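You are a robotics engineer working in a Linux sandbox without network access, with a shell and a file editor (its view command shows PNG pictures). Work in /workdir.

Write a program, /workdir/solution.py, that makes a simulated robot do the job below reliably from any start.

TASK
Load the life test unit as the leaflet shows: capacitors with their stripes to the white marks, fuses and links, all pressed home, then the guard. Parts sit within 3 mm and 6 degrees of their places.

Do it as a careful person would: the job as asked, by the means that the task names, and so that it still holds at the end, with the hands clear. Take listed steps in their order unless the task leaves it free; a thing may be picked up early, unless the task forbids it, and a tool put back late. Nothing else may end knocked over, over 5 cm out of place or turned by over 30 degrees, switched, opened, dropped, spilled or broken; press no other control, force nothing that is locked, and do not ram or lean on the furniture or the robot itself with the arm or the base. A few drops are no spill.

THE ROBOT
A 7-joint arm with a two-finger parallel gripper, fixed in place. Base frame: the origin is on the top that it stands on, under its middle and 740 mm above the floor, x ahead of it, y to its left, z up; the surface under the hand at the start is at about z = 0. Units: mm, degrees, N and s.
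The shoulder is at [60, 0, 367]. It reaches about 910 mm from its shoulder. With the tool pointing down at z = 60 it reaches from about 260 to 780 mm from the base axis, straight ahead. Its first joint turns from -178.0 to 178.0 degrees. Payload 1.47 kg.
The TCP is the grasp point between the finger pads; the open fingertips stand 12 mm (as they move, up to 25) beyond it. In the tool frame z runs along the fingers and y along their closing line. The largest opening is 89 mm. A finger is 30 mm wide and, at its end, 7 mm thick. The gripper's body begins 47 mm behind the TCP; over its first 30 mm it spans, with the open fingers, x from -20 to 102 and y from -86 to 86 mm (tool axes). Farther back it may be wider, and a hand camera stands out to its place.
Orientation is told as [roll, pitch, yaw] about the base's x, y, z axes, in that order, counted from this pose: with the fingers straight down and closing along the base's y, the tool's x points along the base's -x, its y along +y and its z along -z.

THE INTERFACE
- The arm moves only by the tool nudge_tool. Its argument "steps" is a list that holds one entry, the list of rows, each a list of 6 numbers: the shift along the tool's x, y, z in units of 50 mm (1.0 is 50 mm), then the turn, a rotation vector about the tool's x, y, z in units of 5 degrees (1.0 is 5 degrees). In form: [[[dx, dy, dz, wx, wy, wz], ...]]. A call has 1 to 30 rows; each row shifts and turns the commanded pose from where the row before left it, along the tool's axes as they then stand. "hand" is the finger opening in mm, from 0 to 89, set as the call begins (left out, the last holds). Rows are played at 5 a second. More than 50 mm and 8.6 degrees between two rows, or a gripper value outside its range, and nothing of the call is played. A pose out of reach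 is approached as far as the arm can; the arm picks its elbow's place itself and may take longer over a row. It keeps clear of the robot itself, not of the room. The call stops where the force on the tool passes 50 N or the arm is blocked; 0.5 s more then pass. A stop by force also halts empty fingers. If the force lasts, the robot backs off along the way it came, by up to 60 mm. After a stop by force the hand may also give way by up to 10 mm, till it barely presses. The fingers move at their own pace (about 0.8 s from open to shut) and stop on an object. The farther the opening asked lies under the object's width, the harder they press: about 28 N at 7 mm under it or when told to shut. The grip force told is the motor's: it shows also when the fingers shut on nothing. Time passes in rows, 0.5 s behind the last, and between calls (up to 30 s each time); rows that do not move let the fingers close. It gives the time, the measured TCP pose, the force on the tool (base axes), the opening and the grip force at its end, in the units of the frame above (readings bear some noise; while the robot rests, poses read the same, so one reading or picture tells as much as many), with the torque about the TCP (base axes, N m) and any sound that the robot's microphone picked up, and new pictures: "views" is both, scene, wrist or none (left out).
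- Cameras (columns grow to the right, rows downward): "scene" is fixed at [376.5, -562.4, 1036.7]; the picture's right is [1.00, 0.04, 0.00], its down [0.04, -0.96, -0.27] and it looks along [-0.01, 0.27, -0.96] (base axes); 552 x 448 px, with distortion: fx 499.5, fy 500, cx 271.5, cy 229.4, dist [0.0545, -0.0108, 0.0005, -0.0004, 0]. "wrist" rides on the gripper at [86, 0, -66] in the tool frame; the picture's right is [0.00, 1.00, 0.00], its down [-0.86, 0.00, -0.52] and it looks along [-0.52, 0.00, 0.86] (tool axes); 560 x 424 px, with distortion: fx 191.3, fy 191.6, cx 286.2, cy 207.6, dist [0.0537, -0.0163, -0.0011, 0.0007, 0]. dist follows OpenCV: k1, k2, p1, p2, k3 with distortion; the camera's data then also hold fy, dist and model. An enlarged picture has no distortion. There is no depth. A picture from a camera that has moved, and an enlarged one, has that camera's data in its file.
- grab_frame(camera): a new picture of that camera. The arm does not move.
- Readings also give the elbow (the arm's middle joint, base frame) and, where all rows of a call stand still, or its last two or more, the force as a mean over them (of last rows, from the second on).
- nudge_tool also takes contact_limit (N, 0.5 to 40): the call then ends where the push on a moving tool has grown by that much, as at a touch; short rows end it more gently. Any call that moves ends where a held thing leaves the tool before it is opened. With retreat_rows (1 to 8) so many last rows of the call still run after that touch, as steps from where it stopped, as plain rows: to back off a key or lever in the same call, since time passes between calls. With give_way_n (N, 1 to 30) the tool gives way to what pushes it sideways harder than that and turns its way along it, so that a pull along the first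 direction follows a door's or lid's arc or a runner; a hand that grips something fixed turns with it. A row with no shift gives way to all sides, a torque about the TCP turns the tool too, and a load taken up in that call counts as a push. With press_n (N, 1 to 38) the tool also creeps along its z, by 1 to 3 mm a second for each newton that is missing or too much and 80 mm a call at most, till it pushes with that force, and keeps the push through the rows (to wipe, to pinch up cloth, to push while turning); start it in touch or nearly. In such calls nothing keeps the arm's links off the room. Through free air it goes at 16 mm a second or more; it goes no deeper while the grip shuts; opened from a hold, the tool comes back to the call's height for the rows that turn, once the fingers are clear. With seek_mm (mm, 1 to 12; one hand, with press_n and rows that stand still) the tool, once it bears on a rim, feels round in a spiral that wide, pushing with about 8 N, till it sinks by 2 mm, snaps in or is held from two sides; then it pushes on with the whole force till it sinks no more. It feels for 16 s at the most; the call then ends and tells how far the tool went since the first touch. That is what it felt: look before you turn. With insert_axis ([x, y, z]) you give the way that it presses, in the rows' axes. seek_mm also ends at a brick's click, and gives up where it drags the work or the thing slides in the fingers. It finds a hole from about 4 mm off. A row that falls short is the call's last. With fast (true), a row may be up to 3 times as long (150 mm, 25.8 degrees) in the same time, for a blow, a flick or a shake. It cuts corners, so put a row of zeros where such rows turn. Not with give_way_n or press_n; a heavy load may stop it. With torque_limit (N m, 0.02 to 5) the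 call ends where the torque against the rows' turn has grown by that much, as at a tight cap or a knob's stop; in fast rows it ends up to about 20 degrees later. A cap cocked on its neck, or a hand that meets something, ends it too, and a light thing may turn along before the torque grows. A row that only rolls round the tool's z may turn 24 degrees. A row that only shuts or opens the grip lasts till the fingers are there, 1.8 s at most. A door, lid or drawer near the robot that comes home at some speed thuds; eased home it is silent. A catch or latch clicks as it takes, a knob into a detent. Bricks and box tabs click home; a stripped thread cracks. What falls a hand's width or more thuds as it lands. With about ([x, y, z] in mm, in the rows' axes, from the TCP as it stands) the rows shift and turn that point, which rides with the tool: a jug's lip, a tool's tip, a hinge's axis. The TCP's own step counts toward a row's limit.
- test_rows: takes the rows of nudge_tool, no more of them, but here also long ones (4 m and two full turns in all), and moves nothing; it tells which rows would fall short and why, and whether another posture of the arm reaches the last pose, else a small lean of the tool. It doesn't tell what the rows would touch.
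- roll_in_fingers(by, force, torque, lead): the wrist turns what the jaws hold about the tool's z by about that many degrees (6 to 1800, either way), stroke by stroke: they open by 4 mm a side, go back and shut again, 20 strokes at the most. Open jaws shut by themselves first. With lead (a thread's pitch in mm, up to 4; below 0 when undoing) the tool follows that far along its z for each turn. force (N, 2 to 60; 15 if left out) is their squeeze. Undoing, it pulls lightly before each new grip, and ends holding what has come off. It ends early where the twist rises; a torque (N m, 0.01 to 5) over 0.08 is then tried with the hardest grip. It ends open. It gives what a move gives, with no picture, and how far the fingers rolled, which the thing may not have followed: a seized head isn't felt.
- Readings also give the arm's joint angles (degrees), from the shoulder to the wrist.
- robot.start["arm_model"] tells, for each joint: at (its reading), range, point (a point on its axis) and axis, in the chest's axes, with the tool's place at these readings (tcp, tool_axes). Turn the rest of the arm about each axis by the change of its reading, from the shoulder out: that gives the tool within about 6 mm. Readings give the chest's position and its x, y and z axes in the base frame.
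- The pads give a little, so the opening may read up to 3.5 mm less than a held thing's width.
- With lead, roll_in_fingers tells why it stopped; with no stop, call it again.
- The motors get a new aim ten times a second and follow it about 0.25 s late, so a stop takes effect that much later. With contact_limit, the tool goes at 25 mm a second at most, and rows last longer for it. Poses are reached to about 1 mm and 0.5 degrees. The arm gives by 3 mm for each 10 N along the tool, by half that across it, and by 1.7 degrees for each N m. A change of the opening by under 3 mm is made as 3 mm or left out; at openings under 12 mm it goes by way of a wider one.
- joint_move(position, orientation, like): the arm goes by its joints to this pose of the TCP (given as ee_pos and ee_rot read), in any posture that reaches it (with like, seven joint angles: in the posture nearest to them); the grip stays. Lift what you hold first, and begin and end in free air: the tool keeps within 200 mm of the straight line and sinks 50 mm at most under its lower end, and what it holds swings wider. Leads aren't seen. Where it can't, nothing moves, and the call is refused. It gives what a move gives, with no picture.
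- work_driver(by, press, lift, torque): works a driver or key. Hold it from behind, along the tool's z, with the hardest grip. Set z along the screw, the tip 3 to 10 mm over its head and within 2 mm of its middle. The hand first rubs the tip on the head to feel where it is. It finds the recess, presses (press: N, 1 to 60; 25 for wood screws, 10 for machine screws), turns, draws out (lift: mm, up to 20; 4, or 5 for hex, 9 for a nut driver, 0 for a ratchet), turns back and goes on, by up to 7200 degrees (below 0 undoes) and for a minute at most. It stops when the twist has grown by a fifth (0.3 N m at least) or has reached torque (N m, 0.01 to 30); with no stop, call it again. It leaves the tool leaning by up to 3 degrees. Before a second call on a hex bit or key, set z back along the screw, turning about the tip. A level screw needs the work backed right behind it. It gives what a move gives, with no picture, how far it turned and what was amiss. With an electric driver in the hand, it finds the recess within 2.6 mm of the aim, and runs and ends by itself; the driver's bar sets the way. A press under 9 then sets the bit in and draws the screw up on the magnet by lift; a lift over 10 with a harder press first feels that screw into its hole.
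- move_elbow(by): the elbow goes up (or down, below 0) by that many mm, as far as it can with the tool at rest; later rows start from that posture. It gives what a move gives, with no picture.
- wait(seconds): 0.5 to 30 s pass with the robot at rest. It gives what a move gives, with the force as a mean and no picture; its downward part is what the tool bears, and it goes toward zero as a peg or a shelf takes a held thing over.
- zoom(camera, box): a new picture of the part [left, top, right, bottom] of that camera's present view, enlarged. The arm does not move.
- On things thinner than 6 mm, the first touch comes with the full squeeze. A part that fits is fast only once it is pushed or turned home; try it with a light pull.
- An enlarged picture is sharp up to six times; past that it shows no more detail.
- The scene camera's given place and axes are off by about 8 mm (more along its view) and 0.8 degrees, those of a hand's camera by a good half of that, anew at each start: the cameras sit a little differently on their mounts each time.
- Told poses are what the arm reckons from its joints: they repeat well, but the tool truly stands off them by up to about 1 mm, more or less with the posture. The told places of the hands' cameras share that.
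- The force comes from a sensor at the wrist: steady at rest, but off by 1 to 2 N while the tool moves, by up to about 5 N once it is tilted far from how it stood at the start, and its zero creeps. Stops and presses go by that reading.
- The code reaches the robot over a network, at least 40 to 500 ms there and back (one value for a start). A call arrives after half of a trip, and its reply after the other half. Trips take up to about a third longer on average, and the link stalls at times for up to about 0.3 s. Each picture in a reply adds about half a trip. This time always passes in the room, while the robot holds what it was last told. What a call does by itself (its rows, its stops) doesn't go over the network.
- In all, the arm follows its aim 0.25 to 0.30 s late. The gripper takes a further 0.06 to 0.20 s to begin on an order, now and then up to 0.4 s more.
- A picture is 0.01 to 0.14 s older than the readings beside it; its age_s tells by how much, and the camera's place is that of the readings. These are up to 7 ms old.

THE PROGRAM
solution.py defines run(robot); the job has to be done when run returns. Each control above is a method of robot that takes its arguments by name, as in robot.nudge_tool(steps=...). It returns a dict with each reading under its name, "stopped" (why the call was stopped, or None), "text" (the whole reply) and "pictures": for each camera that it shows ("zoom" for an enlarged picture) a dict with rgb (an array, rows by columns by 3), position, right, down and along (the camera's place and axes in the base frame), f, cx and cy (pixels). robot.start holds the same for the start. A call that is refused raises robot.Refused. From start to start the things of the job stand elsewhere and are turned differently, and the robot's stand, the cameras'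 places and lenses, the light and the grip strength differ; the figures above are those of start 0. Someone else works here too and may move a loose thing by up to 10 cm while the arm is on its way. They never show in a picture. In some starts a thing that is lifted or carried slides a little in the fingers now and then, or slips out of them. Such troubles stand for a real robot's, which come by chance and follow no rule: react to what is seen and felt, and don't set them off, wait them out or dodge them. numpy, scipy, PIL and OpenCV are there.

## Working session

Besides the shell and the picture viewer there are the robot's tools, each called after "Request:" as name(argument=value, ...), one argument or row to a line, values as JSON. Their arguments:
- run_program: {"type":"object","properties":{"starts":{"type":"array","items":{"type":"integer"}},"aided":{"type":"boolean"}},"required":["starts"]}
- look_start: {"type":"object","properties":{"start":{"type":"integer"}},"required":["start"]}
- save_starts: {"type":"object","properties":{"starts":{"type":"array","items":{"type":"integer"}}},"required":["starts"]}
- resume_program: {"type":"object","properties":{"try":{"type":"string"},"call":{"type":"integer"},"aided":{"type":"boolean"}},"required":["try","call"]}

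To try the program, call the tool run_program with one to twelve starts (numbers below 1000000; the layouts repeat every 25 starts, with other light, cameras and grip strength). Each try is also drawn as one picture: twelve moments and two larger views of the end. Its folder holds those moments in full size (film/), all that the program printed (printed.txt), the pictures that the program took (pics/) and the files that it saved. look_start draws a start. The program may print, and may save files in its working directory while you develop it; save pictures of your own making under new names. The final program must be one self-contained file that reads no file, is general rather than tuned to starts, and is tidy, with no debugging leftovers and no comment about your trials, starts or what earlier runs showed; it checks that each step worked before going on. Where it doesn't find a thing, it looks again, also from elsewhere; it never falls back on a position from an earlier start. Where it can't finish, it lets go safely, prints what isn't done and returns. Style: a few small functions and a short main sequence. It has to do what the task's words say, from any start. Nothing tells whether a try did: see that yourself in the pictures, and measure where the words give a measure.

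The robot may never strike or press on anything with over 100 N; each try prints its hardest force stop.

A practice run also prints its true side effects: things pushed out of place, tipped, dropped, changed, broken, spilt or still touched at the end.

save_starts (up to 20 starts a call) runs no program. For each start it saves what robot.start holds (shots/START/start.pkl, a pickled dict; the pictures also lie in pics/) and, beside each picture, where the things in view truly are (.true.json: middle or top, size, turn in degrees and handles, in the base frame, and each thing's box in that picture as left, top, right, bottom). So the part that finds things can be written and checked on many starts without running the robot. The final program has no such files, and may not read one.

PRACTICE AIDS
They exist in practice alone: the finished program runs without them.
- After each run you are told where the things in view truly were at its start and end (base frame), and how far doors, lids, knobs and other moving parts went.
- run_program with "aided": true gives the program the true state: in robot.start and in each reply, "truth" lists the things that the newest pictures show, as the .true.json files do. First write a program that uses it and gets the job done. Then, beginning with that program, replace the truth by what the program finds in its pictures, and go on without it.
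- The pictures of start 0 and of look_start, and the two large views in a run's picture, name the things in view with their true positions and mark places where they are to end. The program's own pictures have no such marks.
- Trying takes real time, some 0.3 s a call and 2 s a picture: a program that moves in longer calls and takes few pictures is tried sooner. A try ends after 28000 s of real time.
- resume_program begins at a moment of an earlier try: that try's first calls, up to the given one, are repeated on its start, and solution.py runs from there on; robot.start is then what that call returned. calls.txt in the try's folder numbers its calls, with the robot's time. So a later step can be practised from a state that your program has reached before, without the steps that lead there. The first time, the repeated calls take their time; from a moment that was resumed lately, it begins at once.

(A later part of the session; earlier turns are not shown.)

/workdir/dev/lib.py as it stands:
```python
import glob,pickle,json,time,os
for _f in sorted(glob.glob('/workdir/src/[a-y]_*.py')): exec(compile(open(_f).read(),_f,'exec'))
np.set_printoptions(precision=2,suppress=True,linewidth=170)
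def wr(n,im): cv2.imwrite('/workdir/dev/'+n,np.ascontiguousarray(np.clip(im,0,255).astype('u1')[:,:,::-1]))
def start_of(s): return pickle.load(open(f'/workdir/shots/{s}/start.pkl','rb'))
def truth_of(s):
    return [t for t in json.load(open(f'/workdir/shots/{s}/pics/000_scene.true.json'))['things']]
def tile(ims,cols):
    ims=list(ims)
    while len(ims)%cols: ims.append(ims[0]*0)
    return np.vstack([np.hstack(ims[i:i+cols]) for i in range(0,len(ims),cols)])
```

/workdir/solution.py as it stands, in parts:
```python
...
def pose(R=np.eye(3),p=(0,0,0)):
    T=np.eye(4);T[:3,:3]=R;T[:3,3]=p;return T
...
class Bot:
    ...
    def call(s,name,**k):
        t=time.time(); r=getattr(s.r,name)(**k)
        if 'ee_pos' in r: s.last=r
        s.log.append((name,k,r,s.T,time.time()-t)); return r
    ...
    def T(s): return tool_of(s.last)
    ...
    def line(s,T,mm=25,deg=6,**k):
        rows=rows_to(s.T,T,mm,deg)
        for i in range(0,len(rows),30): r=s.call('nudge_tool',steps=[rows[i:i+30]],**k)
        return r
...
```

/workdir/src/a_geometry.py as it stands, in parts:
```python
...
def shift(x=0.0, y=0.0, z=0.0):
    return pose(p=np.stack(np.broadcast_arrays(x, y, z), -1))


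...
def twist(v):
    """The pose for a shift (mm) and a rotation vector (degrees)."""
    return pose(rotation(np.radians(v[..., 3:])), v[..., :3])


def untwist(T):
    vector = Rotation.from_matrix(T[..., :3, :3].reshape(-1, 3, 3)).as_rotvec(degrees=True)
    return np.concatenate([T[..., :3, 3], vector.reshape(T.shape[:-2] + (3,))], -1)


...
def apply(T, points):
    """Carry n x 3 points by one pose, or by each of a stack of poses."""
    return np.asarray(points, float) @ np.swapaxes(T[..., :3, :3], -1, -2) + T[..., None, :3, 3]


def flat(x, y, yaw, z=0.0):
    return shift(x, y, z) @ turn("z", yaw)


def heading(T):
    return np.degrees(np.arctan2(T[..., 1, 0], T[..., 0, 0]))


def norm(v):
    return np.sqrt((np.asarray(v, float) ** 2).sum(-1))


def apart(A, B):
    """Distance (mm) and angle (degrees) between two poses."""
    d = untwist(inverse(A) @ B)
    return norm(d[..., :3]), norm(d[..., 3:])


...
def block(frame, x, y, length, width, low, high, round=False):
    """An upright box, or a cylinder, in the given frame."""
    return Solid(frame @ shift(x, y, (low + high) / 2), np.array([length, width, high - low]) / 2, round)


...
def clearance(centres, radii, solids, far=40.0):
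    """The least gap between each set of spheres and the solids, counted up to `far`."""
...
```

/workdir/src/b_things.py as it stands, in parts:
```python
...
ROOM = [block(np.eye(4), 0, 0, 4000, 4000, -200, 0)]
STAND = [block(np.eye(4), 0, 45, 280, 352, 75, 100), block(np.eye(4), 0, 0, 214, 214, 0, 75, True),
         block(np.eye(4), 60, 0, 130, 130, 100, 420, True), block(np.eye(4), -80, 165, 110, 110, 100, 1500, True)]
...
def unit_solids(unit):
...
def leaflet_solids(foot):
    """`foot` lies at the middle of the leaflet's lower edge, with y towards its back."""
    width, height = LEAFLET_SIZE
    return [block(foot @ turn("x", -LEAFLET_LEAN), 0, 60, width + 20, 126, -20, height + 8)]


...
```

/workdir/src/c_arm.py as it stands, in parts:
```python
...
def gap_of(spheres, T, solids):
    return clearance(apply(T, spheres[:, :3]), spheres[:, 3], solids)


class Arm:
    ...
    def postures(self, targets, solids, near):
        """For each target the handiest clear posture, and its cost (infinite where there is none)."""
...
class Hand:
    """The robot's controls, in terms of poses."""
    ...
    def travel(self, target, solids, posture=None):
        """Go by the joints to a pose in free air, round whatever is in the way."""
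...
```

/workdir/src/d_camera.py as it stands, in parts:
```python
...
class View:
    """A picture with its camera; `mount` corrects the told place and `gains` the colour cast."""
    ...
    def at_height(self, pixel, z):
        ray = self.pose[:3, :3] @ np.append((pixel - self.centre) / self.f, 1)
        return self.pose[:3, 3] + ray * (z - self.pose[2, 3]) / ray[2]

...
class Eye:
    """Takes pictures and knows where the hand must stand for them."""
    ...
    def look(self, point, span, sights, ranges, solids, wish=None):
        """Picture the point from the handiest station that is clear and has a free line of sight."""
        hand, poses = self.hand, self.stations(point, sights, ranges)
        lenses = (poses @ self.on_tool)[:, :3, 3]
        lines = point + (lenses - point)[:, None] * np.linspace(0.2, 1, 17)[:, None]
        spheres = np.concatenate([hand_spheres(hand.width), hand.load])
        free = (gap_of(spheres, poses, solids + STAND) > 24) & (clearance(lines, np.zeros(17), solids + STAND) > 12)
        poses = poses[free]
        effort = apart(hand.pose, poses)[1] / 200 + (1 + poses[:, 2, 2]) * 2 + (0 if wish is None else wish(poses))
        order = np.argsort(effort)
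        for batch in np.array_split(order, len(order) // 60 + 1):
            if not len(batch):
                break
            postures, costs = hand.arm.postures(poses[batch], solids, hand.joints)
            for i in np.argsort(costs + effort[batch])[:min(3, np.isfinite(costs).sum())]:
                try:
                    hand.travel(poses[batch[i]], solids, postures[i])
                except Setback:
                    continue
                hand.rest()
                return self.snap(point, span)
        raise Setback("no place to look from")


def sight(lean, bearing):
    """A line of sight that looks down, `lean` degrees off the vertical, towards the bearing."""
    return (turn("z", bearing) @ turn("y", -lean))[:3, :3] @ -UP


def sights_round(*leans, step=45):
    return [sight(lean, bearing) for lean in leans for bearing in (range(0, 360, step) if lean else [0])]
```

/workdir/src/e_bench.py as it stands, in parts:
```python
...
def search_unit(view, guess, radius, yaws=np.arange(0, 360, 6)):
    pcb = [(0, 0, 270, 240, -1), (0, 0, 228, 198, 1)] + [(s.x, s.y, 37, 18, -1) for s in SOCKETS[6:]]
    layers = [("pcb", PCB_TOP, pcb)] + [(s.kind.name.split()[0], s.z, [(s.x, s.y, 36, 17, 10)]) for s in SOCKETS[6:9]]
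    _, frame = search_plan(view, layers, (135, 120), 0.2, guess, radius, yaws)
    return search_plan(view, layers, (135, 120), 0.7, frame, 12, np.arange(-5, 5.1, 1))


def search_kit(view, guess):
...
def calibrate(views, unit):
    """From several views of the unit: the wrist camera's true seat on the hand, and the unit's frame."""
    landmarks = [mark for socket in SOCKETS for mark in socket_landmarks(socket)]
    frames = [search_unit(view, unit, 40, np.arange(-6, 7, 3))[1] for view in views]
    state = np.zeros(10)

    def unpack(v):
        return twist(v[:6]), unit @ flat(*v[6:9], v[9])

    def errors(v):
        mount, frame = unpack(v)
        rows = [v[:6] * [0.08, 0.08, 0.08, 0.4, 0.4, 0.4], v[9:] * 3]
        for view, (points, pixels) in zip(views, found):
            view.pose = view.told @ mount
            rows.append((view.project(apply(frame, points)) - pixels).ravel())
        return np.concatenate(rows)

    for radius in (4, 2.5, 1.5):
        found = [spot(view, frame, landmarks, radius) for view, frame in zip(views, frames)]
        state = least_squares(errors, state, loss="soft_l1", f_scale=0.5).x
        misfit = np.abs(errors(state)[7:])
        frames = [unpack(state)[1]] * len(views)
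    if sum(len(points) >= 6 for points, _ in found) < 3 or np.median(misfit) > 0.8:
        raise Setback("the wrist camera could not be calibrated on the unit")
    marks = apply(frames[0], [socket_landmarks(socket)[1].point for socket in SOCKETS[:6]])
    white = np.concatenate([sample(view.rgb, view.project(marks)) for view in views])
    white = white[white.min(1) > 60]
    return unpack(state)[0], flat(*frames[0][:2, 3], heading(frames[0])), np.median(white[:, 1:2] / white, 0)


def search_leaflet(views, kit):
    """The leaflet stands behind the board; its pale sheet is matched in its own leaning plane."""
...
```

```bash
cd /workdir/src; python3 - <<'E'
s=open('d_camera.py').read()
s=s.replace('''free = (gap_of(spheres, poses, solids + STAND) > 24) & (clearance(lines, np.zeros(17), solids + STAND) > 12)''','''free = (gap_of(spheres, poses, solids + STAND + CLUTTER) > 24) & (clearance(lines, np.zeros(17), solids + STAND) > 8)''')
s=s.replace('hand.travel(poses[batch[i]], solids, postures[i])','hand.travel(poses[batch[i]], solids + CLUTTER, postures[i])')
open('d_camera.py','w').write(s)
s=open('b_things.py').read()
s=s.replace('STAND = [','CLUTTER = [block(np.eye(4), 0, 0, 4000, 4000, -200, 62)]\nSTAND = [')
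open('b_things.py','w').write(s)
E
cat > /workdir/dev/e3.py <<'E'
import pickle,time
def run(robot):
    t0=time.time()
    hand=Hand(robot); eye=Eye(hand); D={'start':robot.start,'close':[]}
    def pack(v): return dict(rgb=np.clip(v.rgb/np.float32(eye.gains)+.5,0,255).astype('u1'),told=v.told,f=v.f,centre=v.centre)
    hand.line(shift(z=max(0,380-hand.pose[2,3]))@hand.pose,40)
    v=View(robot.start['pictures']['scene'])
    _,unit=search_unit(v,flat(*v.at_height(v.centre,0)[:2],0),450); _,kit=search_kit(v,unit); _,leaf=search_leaflet([v],kit)
    solids=ROOM+leaflet_solids(leaf@shift(y=-25))
    P=apply(unit,[(0,-10,35)])[0]; views=[]; seen=[]
    for s in [[sight(0,0)]]+[[sight(28,b+d) for d in (-25,0,25)] for b in (0,90,180,270)]:
        wish=(lambda T:-np.minimum(np.min([apart(S,T)[1] for S in seen],0),75)/25) if seen else None
        try: views.append(eye.look(P,215,s,[240,280],solids,wish)); seen.append(hand.pose)
        except Setback as e: print('cal',e)
    D['cal']=[pack(v) for v in views]
    eye.mount,unit,eye.gains=calibrate(views,unit)
    print('mount',untwist(eye.mount).round(2),'unit',unit[:2,3].round(1),heading(unit).round(2),eye.gains,'t',hand.reading['time'])
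    views=[]
    for x,y in [(-280,-85),(-280,150),(0,150),(0,-85),(280,-85),(280,150)]:
        try: views.append(eye.look(apply(kit,[(x,y,15)])[0],380,sights_round(0,15,30),[330,400],solids))
        except Setback as e: print('survey',e)
    D['survey']=[pack(v) for v in views]; D.update(unit=unit,kit=kit,leaf=leaf,mount=eye.mount,gains=eye.gains)
    _,leaf=search_leaflet(views,kit); solids=ROOM+leaflet_solids(leaf)+unit_solids(unit)
    truth={(t['name'],tuple(t['centre'])):t for t in robot.start['truth']}
    for t in robot.start['truth']:
        if not any(k in t['name'] for k in ('capacitor','fuse','link','guard')): continue
        P=np.array(t['centre'],float); 
        if 'guard' in t['name']: P[2]=75
        vs=[];used=[]
        for k in range(2):
            wish=(lambda T:np.maximum(0,np.max([(lambda d:d/norm(d)[:,None])(P-(T@eye.on_tool)[:,:3,3])@u for u in used],0)-np.cos(np.radians(45)))*25) if used else None
            try: v=eye.look(P,75,sights_round(0,15,32,45),[190,240],solids,wish)
            except Setback as e: print(t['name'],e); continue
            d=P-v.pose[:3,3]; used.append(d/norm(d)); vs.append(pack(v))
        D['close'].append((t,vs))
    D['end']=hand.call('grab_frame',camera='scene')['truth']
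    print('t',hand.reading['time'],'real',time.time()-t0)
    pickle.dump(D,open('data.pkl','wb'))
E
cat > /workdir/dev/mk.sh <<'E'
#!/bin/bash
cd /workdir; cat src/[a-y]_*.py "$@" > solution.py; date
E
chmod +x /workdir/dev/mk.sh; /workdir/dev/mk.sh dev/e3.py
```

```text
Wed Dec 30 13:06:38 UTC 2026
```

Request:
run_program(
  starts=[0,7,16],
  aided=true,
)

```text
start 0: the program ran to its end; ended at 131 s after 107 calls; force stops 0; side effects: none; picture: runs/007_start0/film.png
truly, at the start (base frame, mm): life test unit middle [393.0, -300.0, 30.0], turned -45.0 degrees; clear guard middle [646.0, -391.0, 48.0], turned -45.0 degrees; blue test capacitor middle [181.0, -202.0, 27.0], turned -11.0 degrees; brown test capacitor middle [326.0, -159.0, 25.0], turned -70.0 degrees; blue test capacitor middle [426.0, -32.0, 21.0], turned 34.0 degrees; brown test capacitor middle [243.0, -205.0, 25.0], turned -45.0 degrees; blue test capacitor middle [198.0, -60.0, 27.0], turned -148.0 degrees; brown test capacitor middle [305.0, -10.0, 25.0], turned 174.0 degrees; yellow plug-in fuse middle [526.0, -432.0, 30.0], turned 107.0 degrees; red plug-in fuse middle [336.0, -438.0, 10.0], turned -47.0 degrees; orange plug-in fuse middle [514.0, -571.0, 17.0], turned -137.0 degrees; white link plug middle [452.0, -152.0, 18.0], turned -175.0 degrees; white link plug middle [537.0, -588.0, 18.0], turned 21.0 degrees; leaflet middle [604.0, -23.0, 133.0], turned -45.0 degrees; life test kit board middle [414.0, -279.0, 13.0], turned -45.0 degrees; red banana plug middle [217.0, 69.0, 6.0], turned -45.0 degrees
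truly, at the end (base frame, mm): life test unit middle [393.0, -300.0, 30.0], turned -45.0 degrees; clear guard middle [646.0, -391.0, 48.0], turned -45.0 degrees; blue test capacitor middle [181.0, -202.0, 27.0], turned -11.0 degrees; brown test capacitor middle [326.0, -159.0, 25.0], turned -70.0 degrees; blue test capacitor middle [426.0, -32.0, 21.0], turned 34.0 degrees; brown test capacitor middle [243.0, -205.0, 25.0], turned -45.0 degrees; blue test capacitor middle [198.0, -60.0, 27.0], turned -148.0 degrees; brown test capacitor middle [305.0, -10.0, 25.0], turned 174.0 degrees; yellow plug-in fuse middle [526.0, -432.0, 30.0], turned 107.0 degrees; red plug-in fuse middle [336.0, -438.0, 10.0], turned -47.0 degrees; orange plug-in fuse middle [514.0, -571.0, 17.0], turned -137.0 degrees; white link plug middle [452.0, -152.0, 18.0], turned -175.0 degrees; white link plug middle [537.0, -588.0, 18.0], turned 21.0 degrees; life test kit board middle [414.0, -279.0, 13.0], turned -45.0 degrees; black banana plug middle [762.0, -476.0, 6.0], turned -45.0 degrees; black banana plug middle [790.0, -504.0, 6.0], turned -45.0 degrees
mount [-1.25 -6.75 -7.61 -0.19  0.07 -0.06] unit [ 393.4 -299.6] -44.9 [0.97180784 1.         1.0456601 ] t 22.1
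t 130.6 real 124.35581183433533

start 7: the program ran to its end; ended at 138 s after 107 calls; force stops 0; side effects: none; picture: runs/007_start7/film.png
truly, at the start (base frame, mm): life test unit middle [537.0, -242.0, 30.0], turned -91.0 degrees; clear guard middle [370.0, -17.0, 48.0], turned 90.0 degrees; blue test capacitor middle [510.0, -593.0, 27.0], turned 26.0 degrees; brown test capacitor middle [317.0, -372.0, 25.0], turned 103.0 degrees; blue test capacitor middle [355.0, -624.0, 21.0], turned -74.0 degrees; brown test capacitor middle [323.0, -475.0, 24.0], turned 2.0 degrees; blue test capacitor middle [588.0, -508.0, 27.0], turned -5.0 degrees; brown test capacitor middle [344.0, -444.0, 25.0], turned -47.0 degrees; yellow plug-in fuse middle [298.0, -170.0, 17.0], turned 9.0 degrees; red plug-in fuse middle [327.0, -222.0, 17.0], turned -46.0 degrees; orange plug-in fuse middle [346.0, -160.0, 17.0], turned -45.0 degrees; white link plug middle [387.0, -343.0, 18.0], turned 21.0 degrees; white link plug middle [599.0, 46.0, 18.0], turned 41.0 degrees; leaflet middle [130.0, -349.0, 133.0], turned 80.0 degrees; life test kit board middle [455.0, -260.0, 13.0], turned 90.0 degrees
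truly, at the end (base frame, mm): life test unit middle [537.0, -242.0, 30.0], turned -91.0 degrees; clear guard middle [370.0, -17.0, 48.0], turned 90.0 degrees; blue test capacitor middle [510.0, -593.0, 27.0], turned 26.0 degrees; brown test capacitor middle [317.0, -372.0, 25.0], turned 103.0 degrees; blue test capacitor middle [355.0, -624.0, 21.0], turned -74.0 degrees; brown test capacitor middle [323.0, -475.0, 24.0], turned 2.0 degrees; blue test capacitor middle [588.0, -508.0, 27.0], turned -5.0 degrees; brown test capacitor middle [344.0, -444.0, 25.0], turned -47.0 degrees; yellow plug-in fuse middle [298.0, -170.0, 17.0], turned 9.0 degrees; red plug-in fuse middle [327.0, -222.0, 17.0], turned -46.0 degrees; orange plug-in fuse middle [346.0, -160.0, 17.0], turned -45.0 degrees; white link plug middle [387.0, -343.0, 18.0], turned 21.0 degrees; white link plug middle [599.0, 46.0, 18.0], turned 41.0 degrees; black banana plug middle [348.0, 125.0, 6.0], turned 90.0 degrees; black banana plug middle [348.0, 165.0, 6.0], turned 90.0 degrees; life test kit board middle [455.0, -260.0, 13.0], turned 90.0 degrees
mount [-1.15  2.51  6.39 -0.    0.31 -0.21] unit [ 538.1 -241.3] -91.43 [1.0246279 1.        1.       ] t 25.0
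t 137.4 real 123.77171277999878

start 16: the program ran to its end; ended at 124 s after 107 calls; force stops 0; side effects: none; picture: runs/007_start16/film.png
truly, at the start (base frame, mm): life test unit middle [529.0, 7.0, 28.0], turned 179.0 degrees; clear guard middle [287.0, -180.0, 48.0], turned -179.0 degrees; blue test capacitor middle [765.0, -195.0, 27.0], turned -154.0 degrees; brown test capacitor middle [856.0, -184.0, 24.0], turned -16.0 degrees; blue test capacitor middle [498.0, -219.0, 27.0], turned -101.0 degrees; brown test capacitor middle [829.0, 9.0, 25.0], turned 31.0 degrees; blue test capacitor middle [836.0, -115.0, 27.0], turned -30.0 degrees; brown test capacitor middle [687.0, -110.0, 25.0], turned -78.0 degrees; yellow plug-in fuse middle [220.0, -45.0, 17.0], turned 10.0 degrees; red plug-in fuse middle [268.0, 39.0, 17.0], turned 11.0 degrees; orange plug-in fuse middle [428.0, -199.0, 17.0], turned 48.0 degrees; white link plug middle [334.0, 91.0, 6.0], turned -15.0 degrees; white link plug middle [317.0, -39.0, 18.0], turned -87.0 degrees; leaflet middle [517.0, -439.0, 133.0], turned -173.0 degrees; black test lead middle [105.0, -356.0, 3.0]; black banana plug middle [125.0, -202.0, 6.0], turned 180.0 degrees
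truly, at the end (base frame, mm): life test unit middle [529.0, 7.0, 28.0], turned 179.0 degrees; clear guard middle [287.0, -180.0, 48.0], turned -179.0 degrees; blue test capacitor middle [765.0, -195.0, 27.0], turned -154.0 degrees; brown test capacitor middle [856.0, -184.0, 24.0], turned -16.0 degrees; blue test capacitor middle [498.0, -219.0, 27.0], turned -101.0 degrees; brown test capacitor middle [829.0, 9.0, 25.0], turned 31.0 degrees; blue test capacitor middle [836.0, -115.0, 27.0], turned -30.0 degrees; brown test capacitor middle [687.0, -110.0, 25.0], turned -78.0 degrees; yellow plug-in fuse middle [220.0, -45.0, 17.0], turned 10.0 degrees; red plug-in fuse middle [268.0, 39.0, 17.0], turned 11.0 degrees; orange plug-in fuse middle [428.0, -199.0, 17.0], turned 48.0 degrees; white link plug middle [334.0, 91.0, 6.0], turned -15.0 degrees; white link plug middle [317.0, -39.0, 18.0], turned -87.0 degrees; life test kit board middle [510.0, -95.0, 13.0], turned -180.0 degrees; black banana plug middle [125.0, -202.0, 6.0], turned 180.0 degrees; black banana plug middle [85.0, -202.0, 6.0], turned -180.0 degrees
mount [-3.04 -1.87 -1.84 -0.16  0.18  1.  ] unit [528.8   6.1] 178.11 [1.0005534 1.        1.0065918] t 23.1
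t 124.0 real 115.84208941459656
```

```bash
cd /workdir/dev; cat >> lib.py <<'E'
def unpack(d,mount=np.eye(4),gains=1.0):
    R=d['told'][:3,:3]
    return View(dict(rgb=d['rgb'],right=R[:,0],down=R[:,1],along=R[:,2],position=d['told'][:3,3],f=d['f'],cx=d['centre'][0],cy=d['centre'][1]),mount,gains)
def data(s):
    f=sorted(glob.glob(f'/workdir/runs/*_start{s}/data.pkl'))[-1]
    return pickle.load(open(f,'rb'))
E
cat > t.py <<'E'
from lib import *
for s in range(25):
    u=[t for t in truth_of(s) if t['name'] in('life test unit','clear guard')]
    if u[0]['foot_top_z']!=[12,47] or u[0]['tilt'] or u[1]['foot_top_z']!=[12,84]: print(s,u)
D=data(16); print(D['start']['truth'][0],D['end'][0])
wr('a.png',tile([cv2.resize(d['rgb'],(420,318)) for d in D['cal'][:2]+D['survey']],4))
E
python3 t.py
```

```text
16 [{'name': 'life test unit', 'centre': [529.0, 7.0, 28.0], 'size': [230.0, 200.0, 35.0], 'yaw': 179.0, 'tilt': 1, 'foot_top_z': [8.0, 48.0], 'box': [218, 199, 342, 312]}, {'name': 'clear guard', 'centre': [287.0, -180.0, 48.0], 'size': [190.0, 108.0, 72.0], 'yaw': -179.0, 'tilt': 0, 'foot_top_z': [12.0, 84.0], 'box': [316, 112, 415, 184]}]
{'name': 'life test unit', 'centre': [529.0, 7.0, 28.0], 'size': [230.0, 200.0, 35.0], 'yaw': 179.0, 'tilt': 1, 'foot_top_z': [8.0, 48.0]} {'name': 'life test unit', 'centre': [529.0, 7.0, 28.0], 'size': [230.0, 200.0, 35.0], 'yaw': 179.0, 'tilt': 1, 'foot_top_z': [8.0, 48.0]}
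```

View /workdir/dev/a.png

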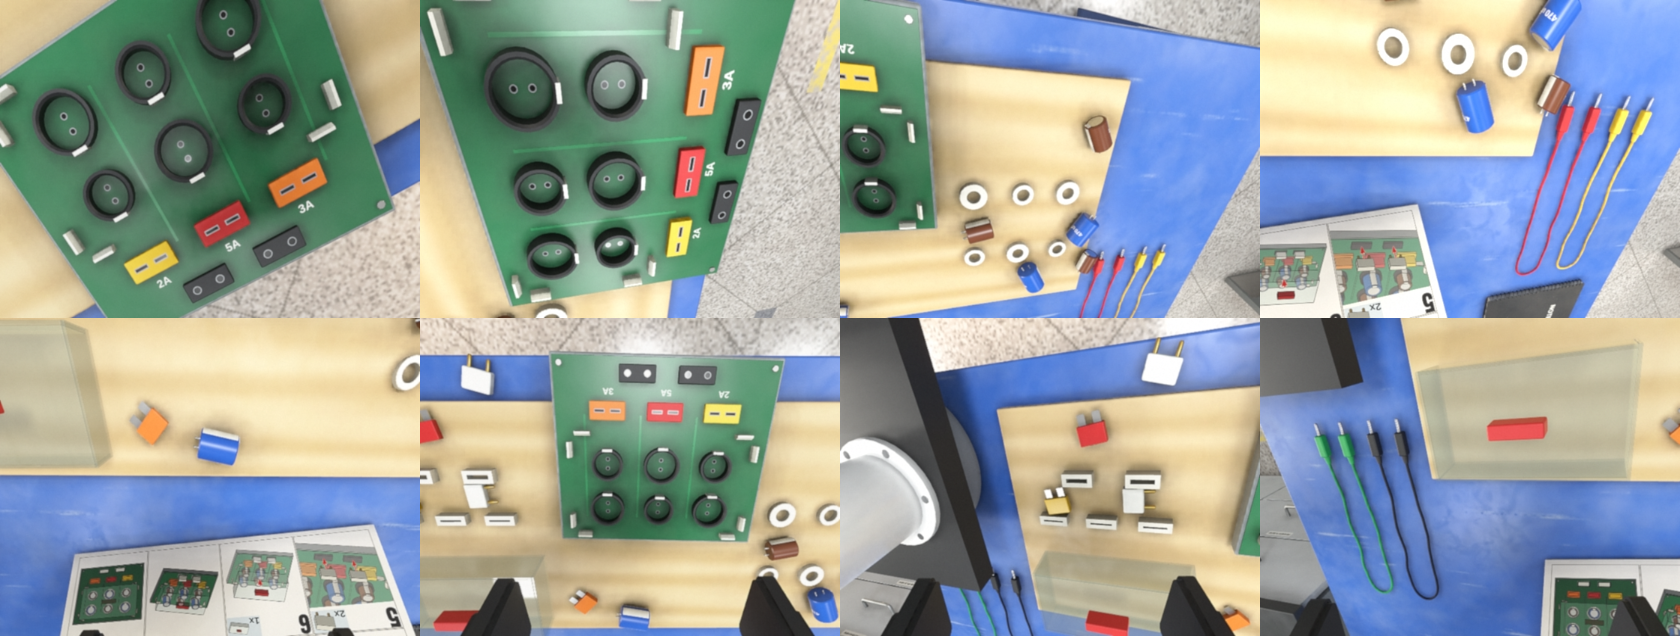

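```bash
cd /workdir/src; python3 - <<'E'
s=open('e_bench.py').read()
s=s.replace('state = np.zeros(10)','state = np.zeros(12)').replace('return twist(v[:6]), unit @ flat(*v[6:9], v[9])','return twist(v[:6]), unit @ twist(v[6:])')
s=s.replace('rows = [v[:6] * [0.08, 0.08, 0.08, 0.4, 0.4, 0.4], v[9:] * 3]','rows = [v * [0.08, 0.08, 0.08, 0.4, 0.4, 0.4, 0, 0, 0.5, 1, 1, 0]]').replace('errors(state)[7:]','errors(state)[12:]')
s=s.replace('return unpack(state)[0], flat(*frames[0][:2, 3], heading(frames[0])), np.median','return *unpack(state), np.median')
open('e_bench.py','w').write(s)
E
sed -i "s/'unit',unit\[:2,3\].round(1),heading(unit).round(2),eye.gains,'t',hand.reading\['time'\])/'unit',unit[:3,3].round(1),unit[2,:2].round(3))/; /'real'/d" ../dev/e3.py; ../dev/mk.sh dev/e3.py
```

```text
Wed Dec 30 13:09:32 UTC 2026
```

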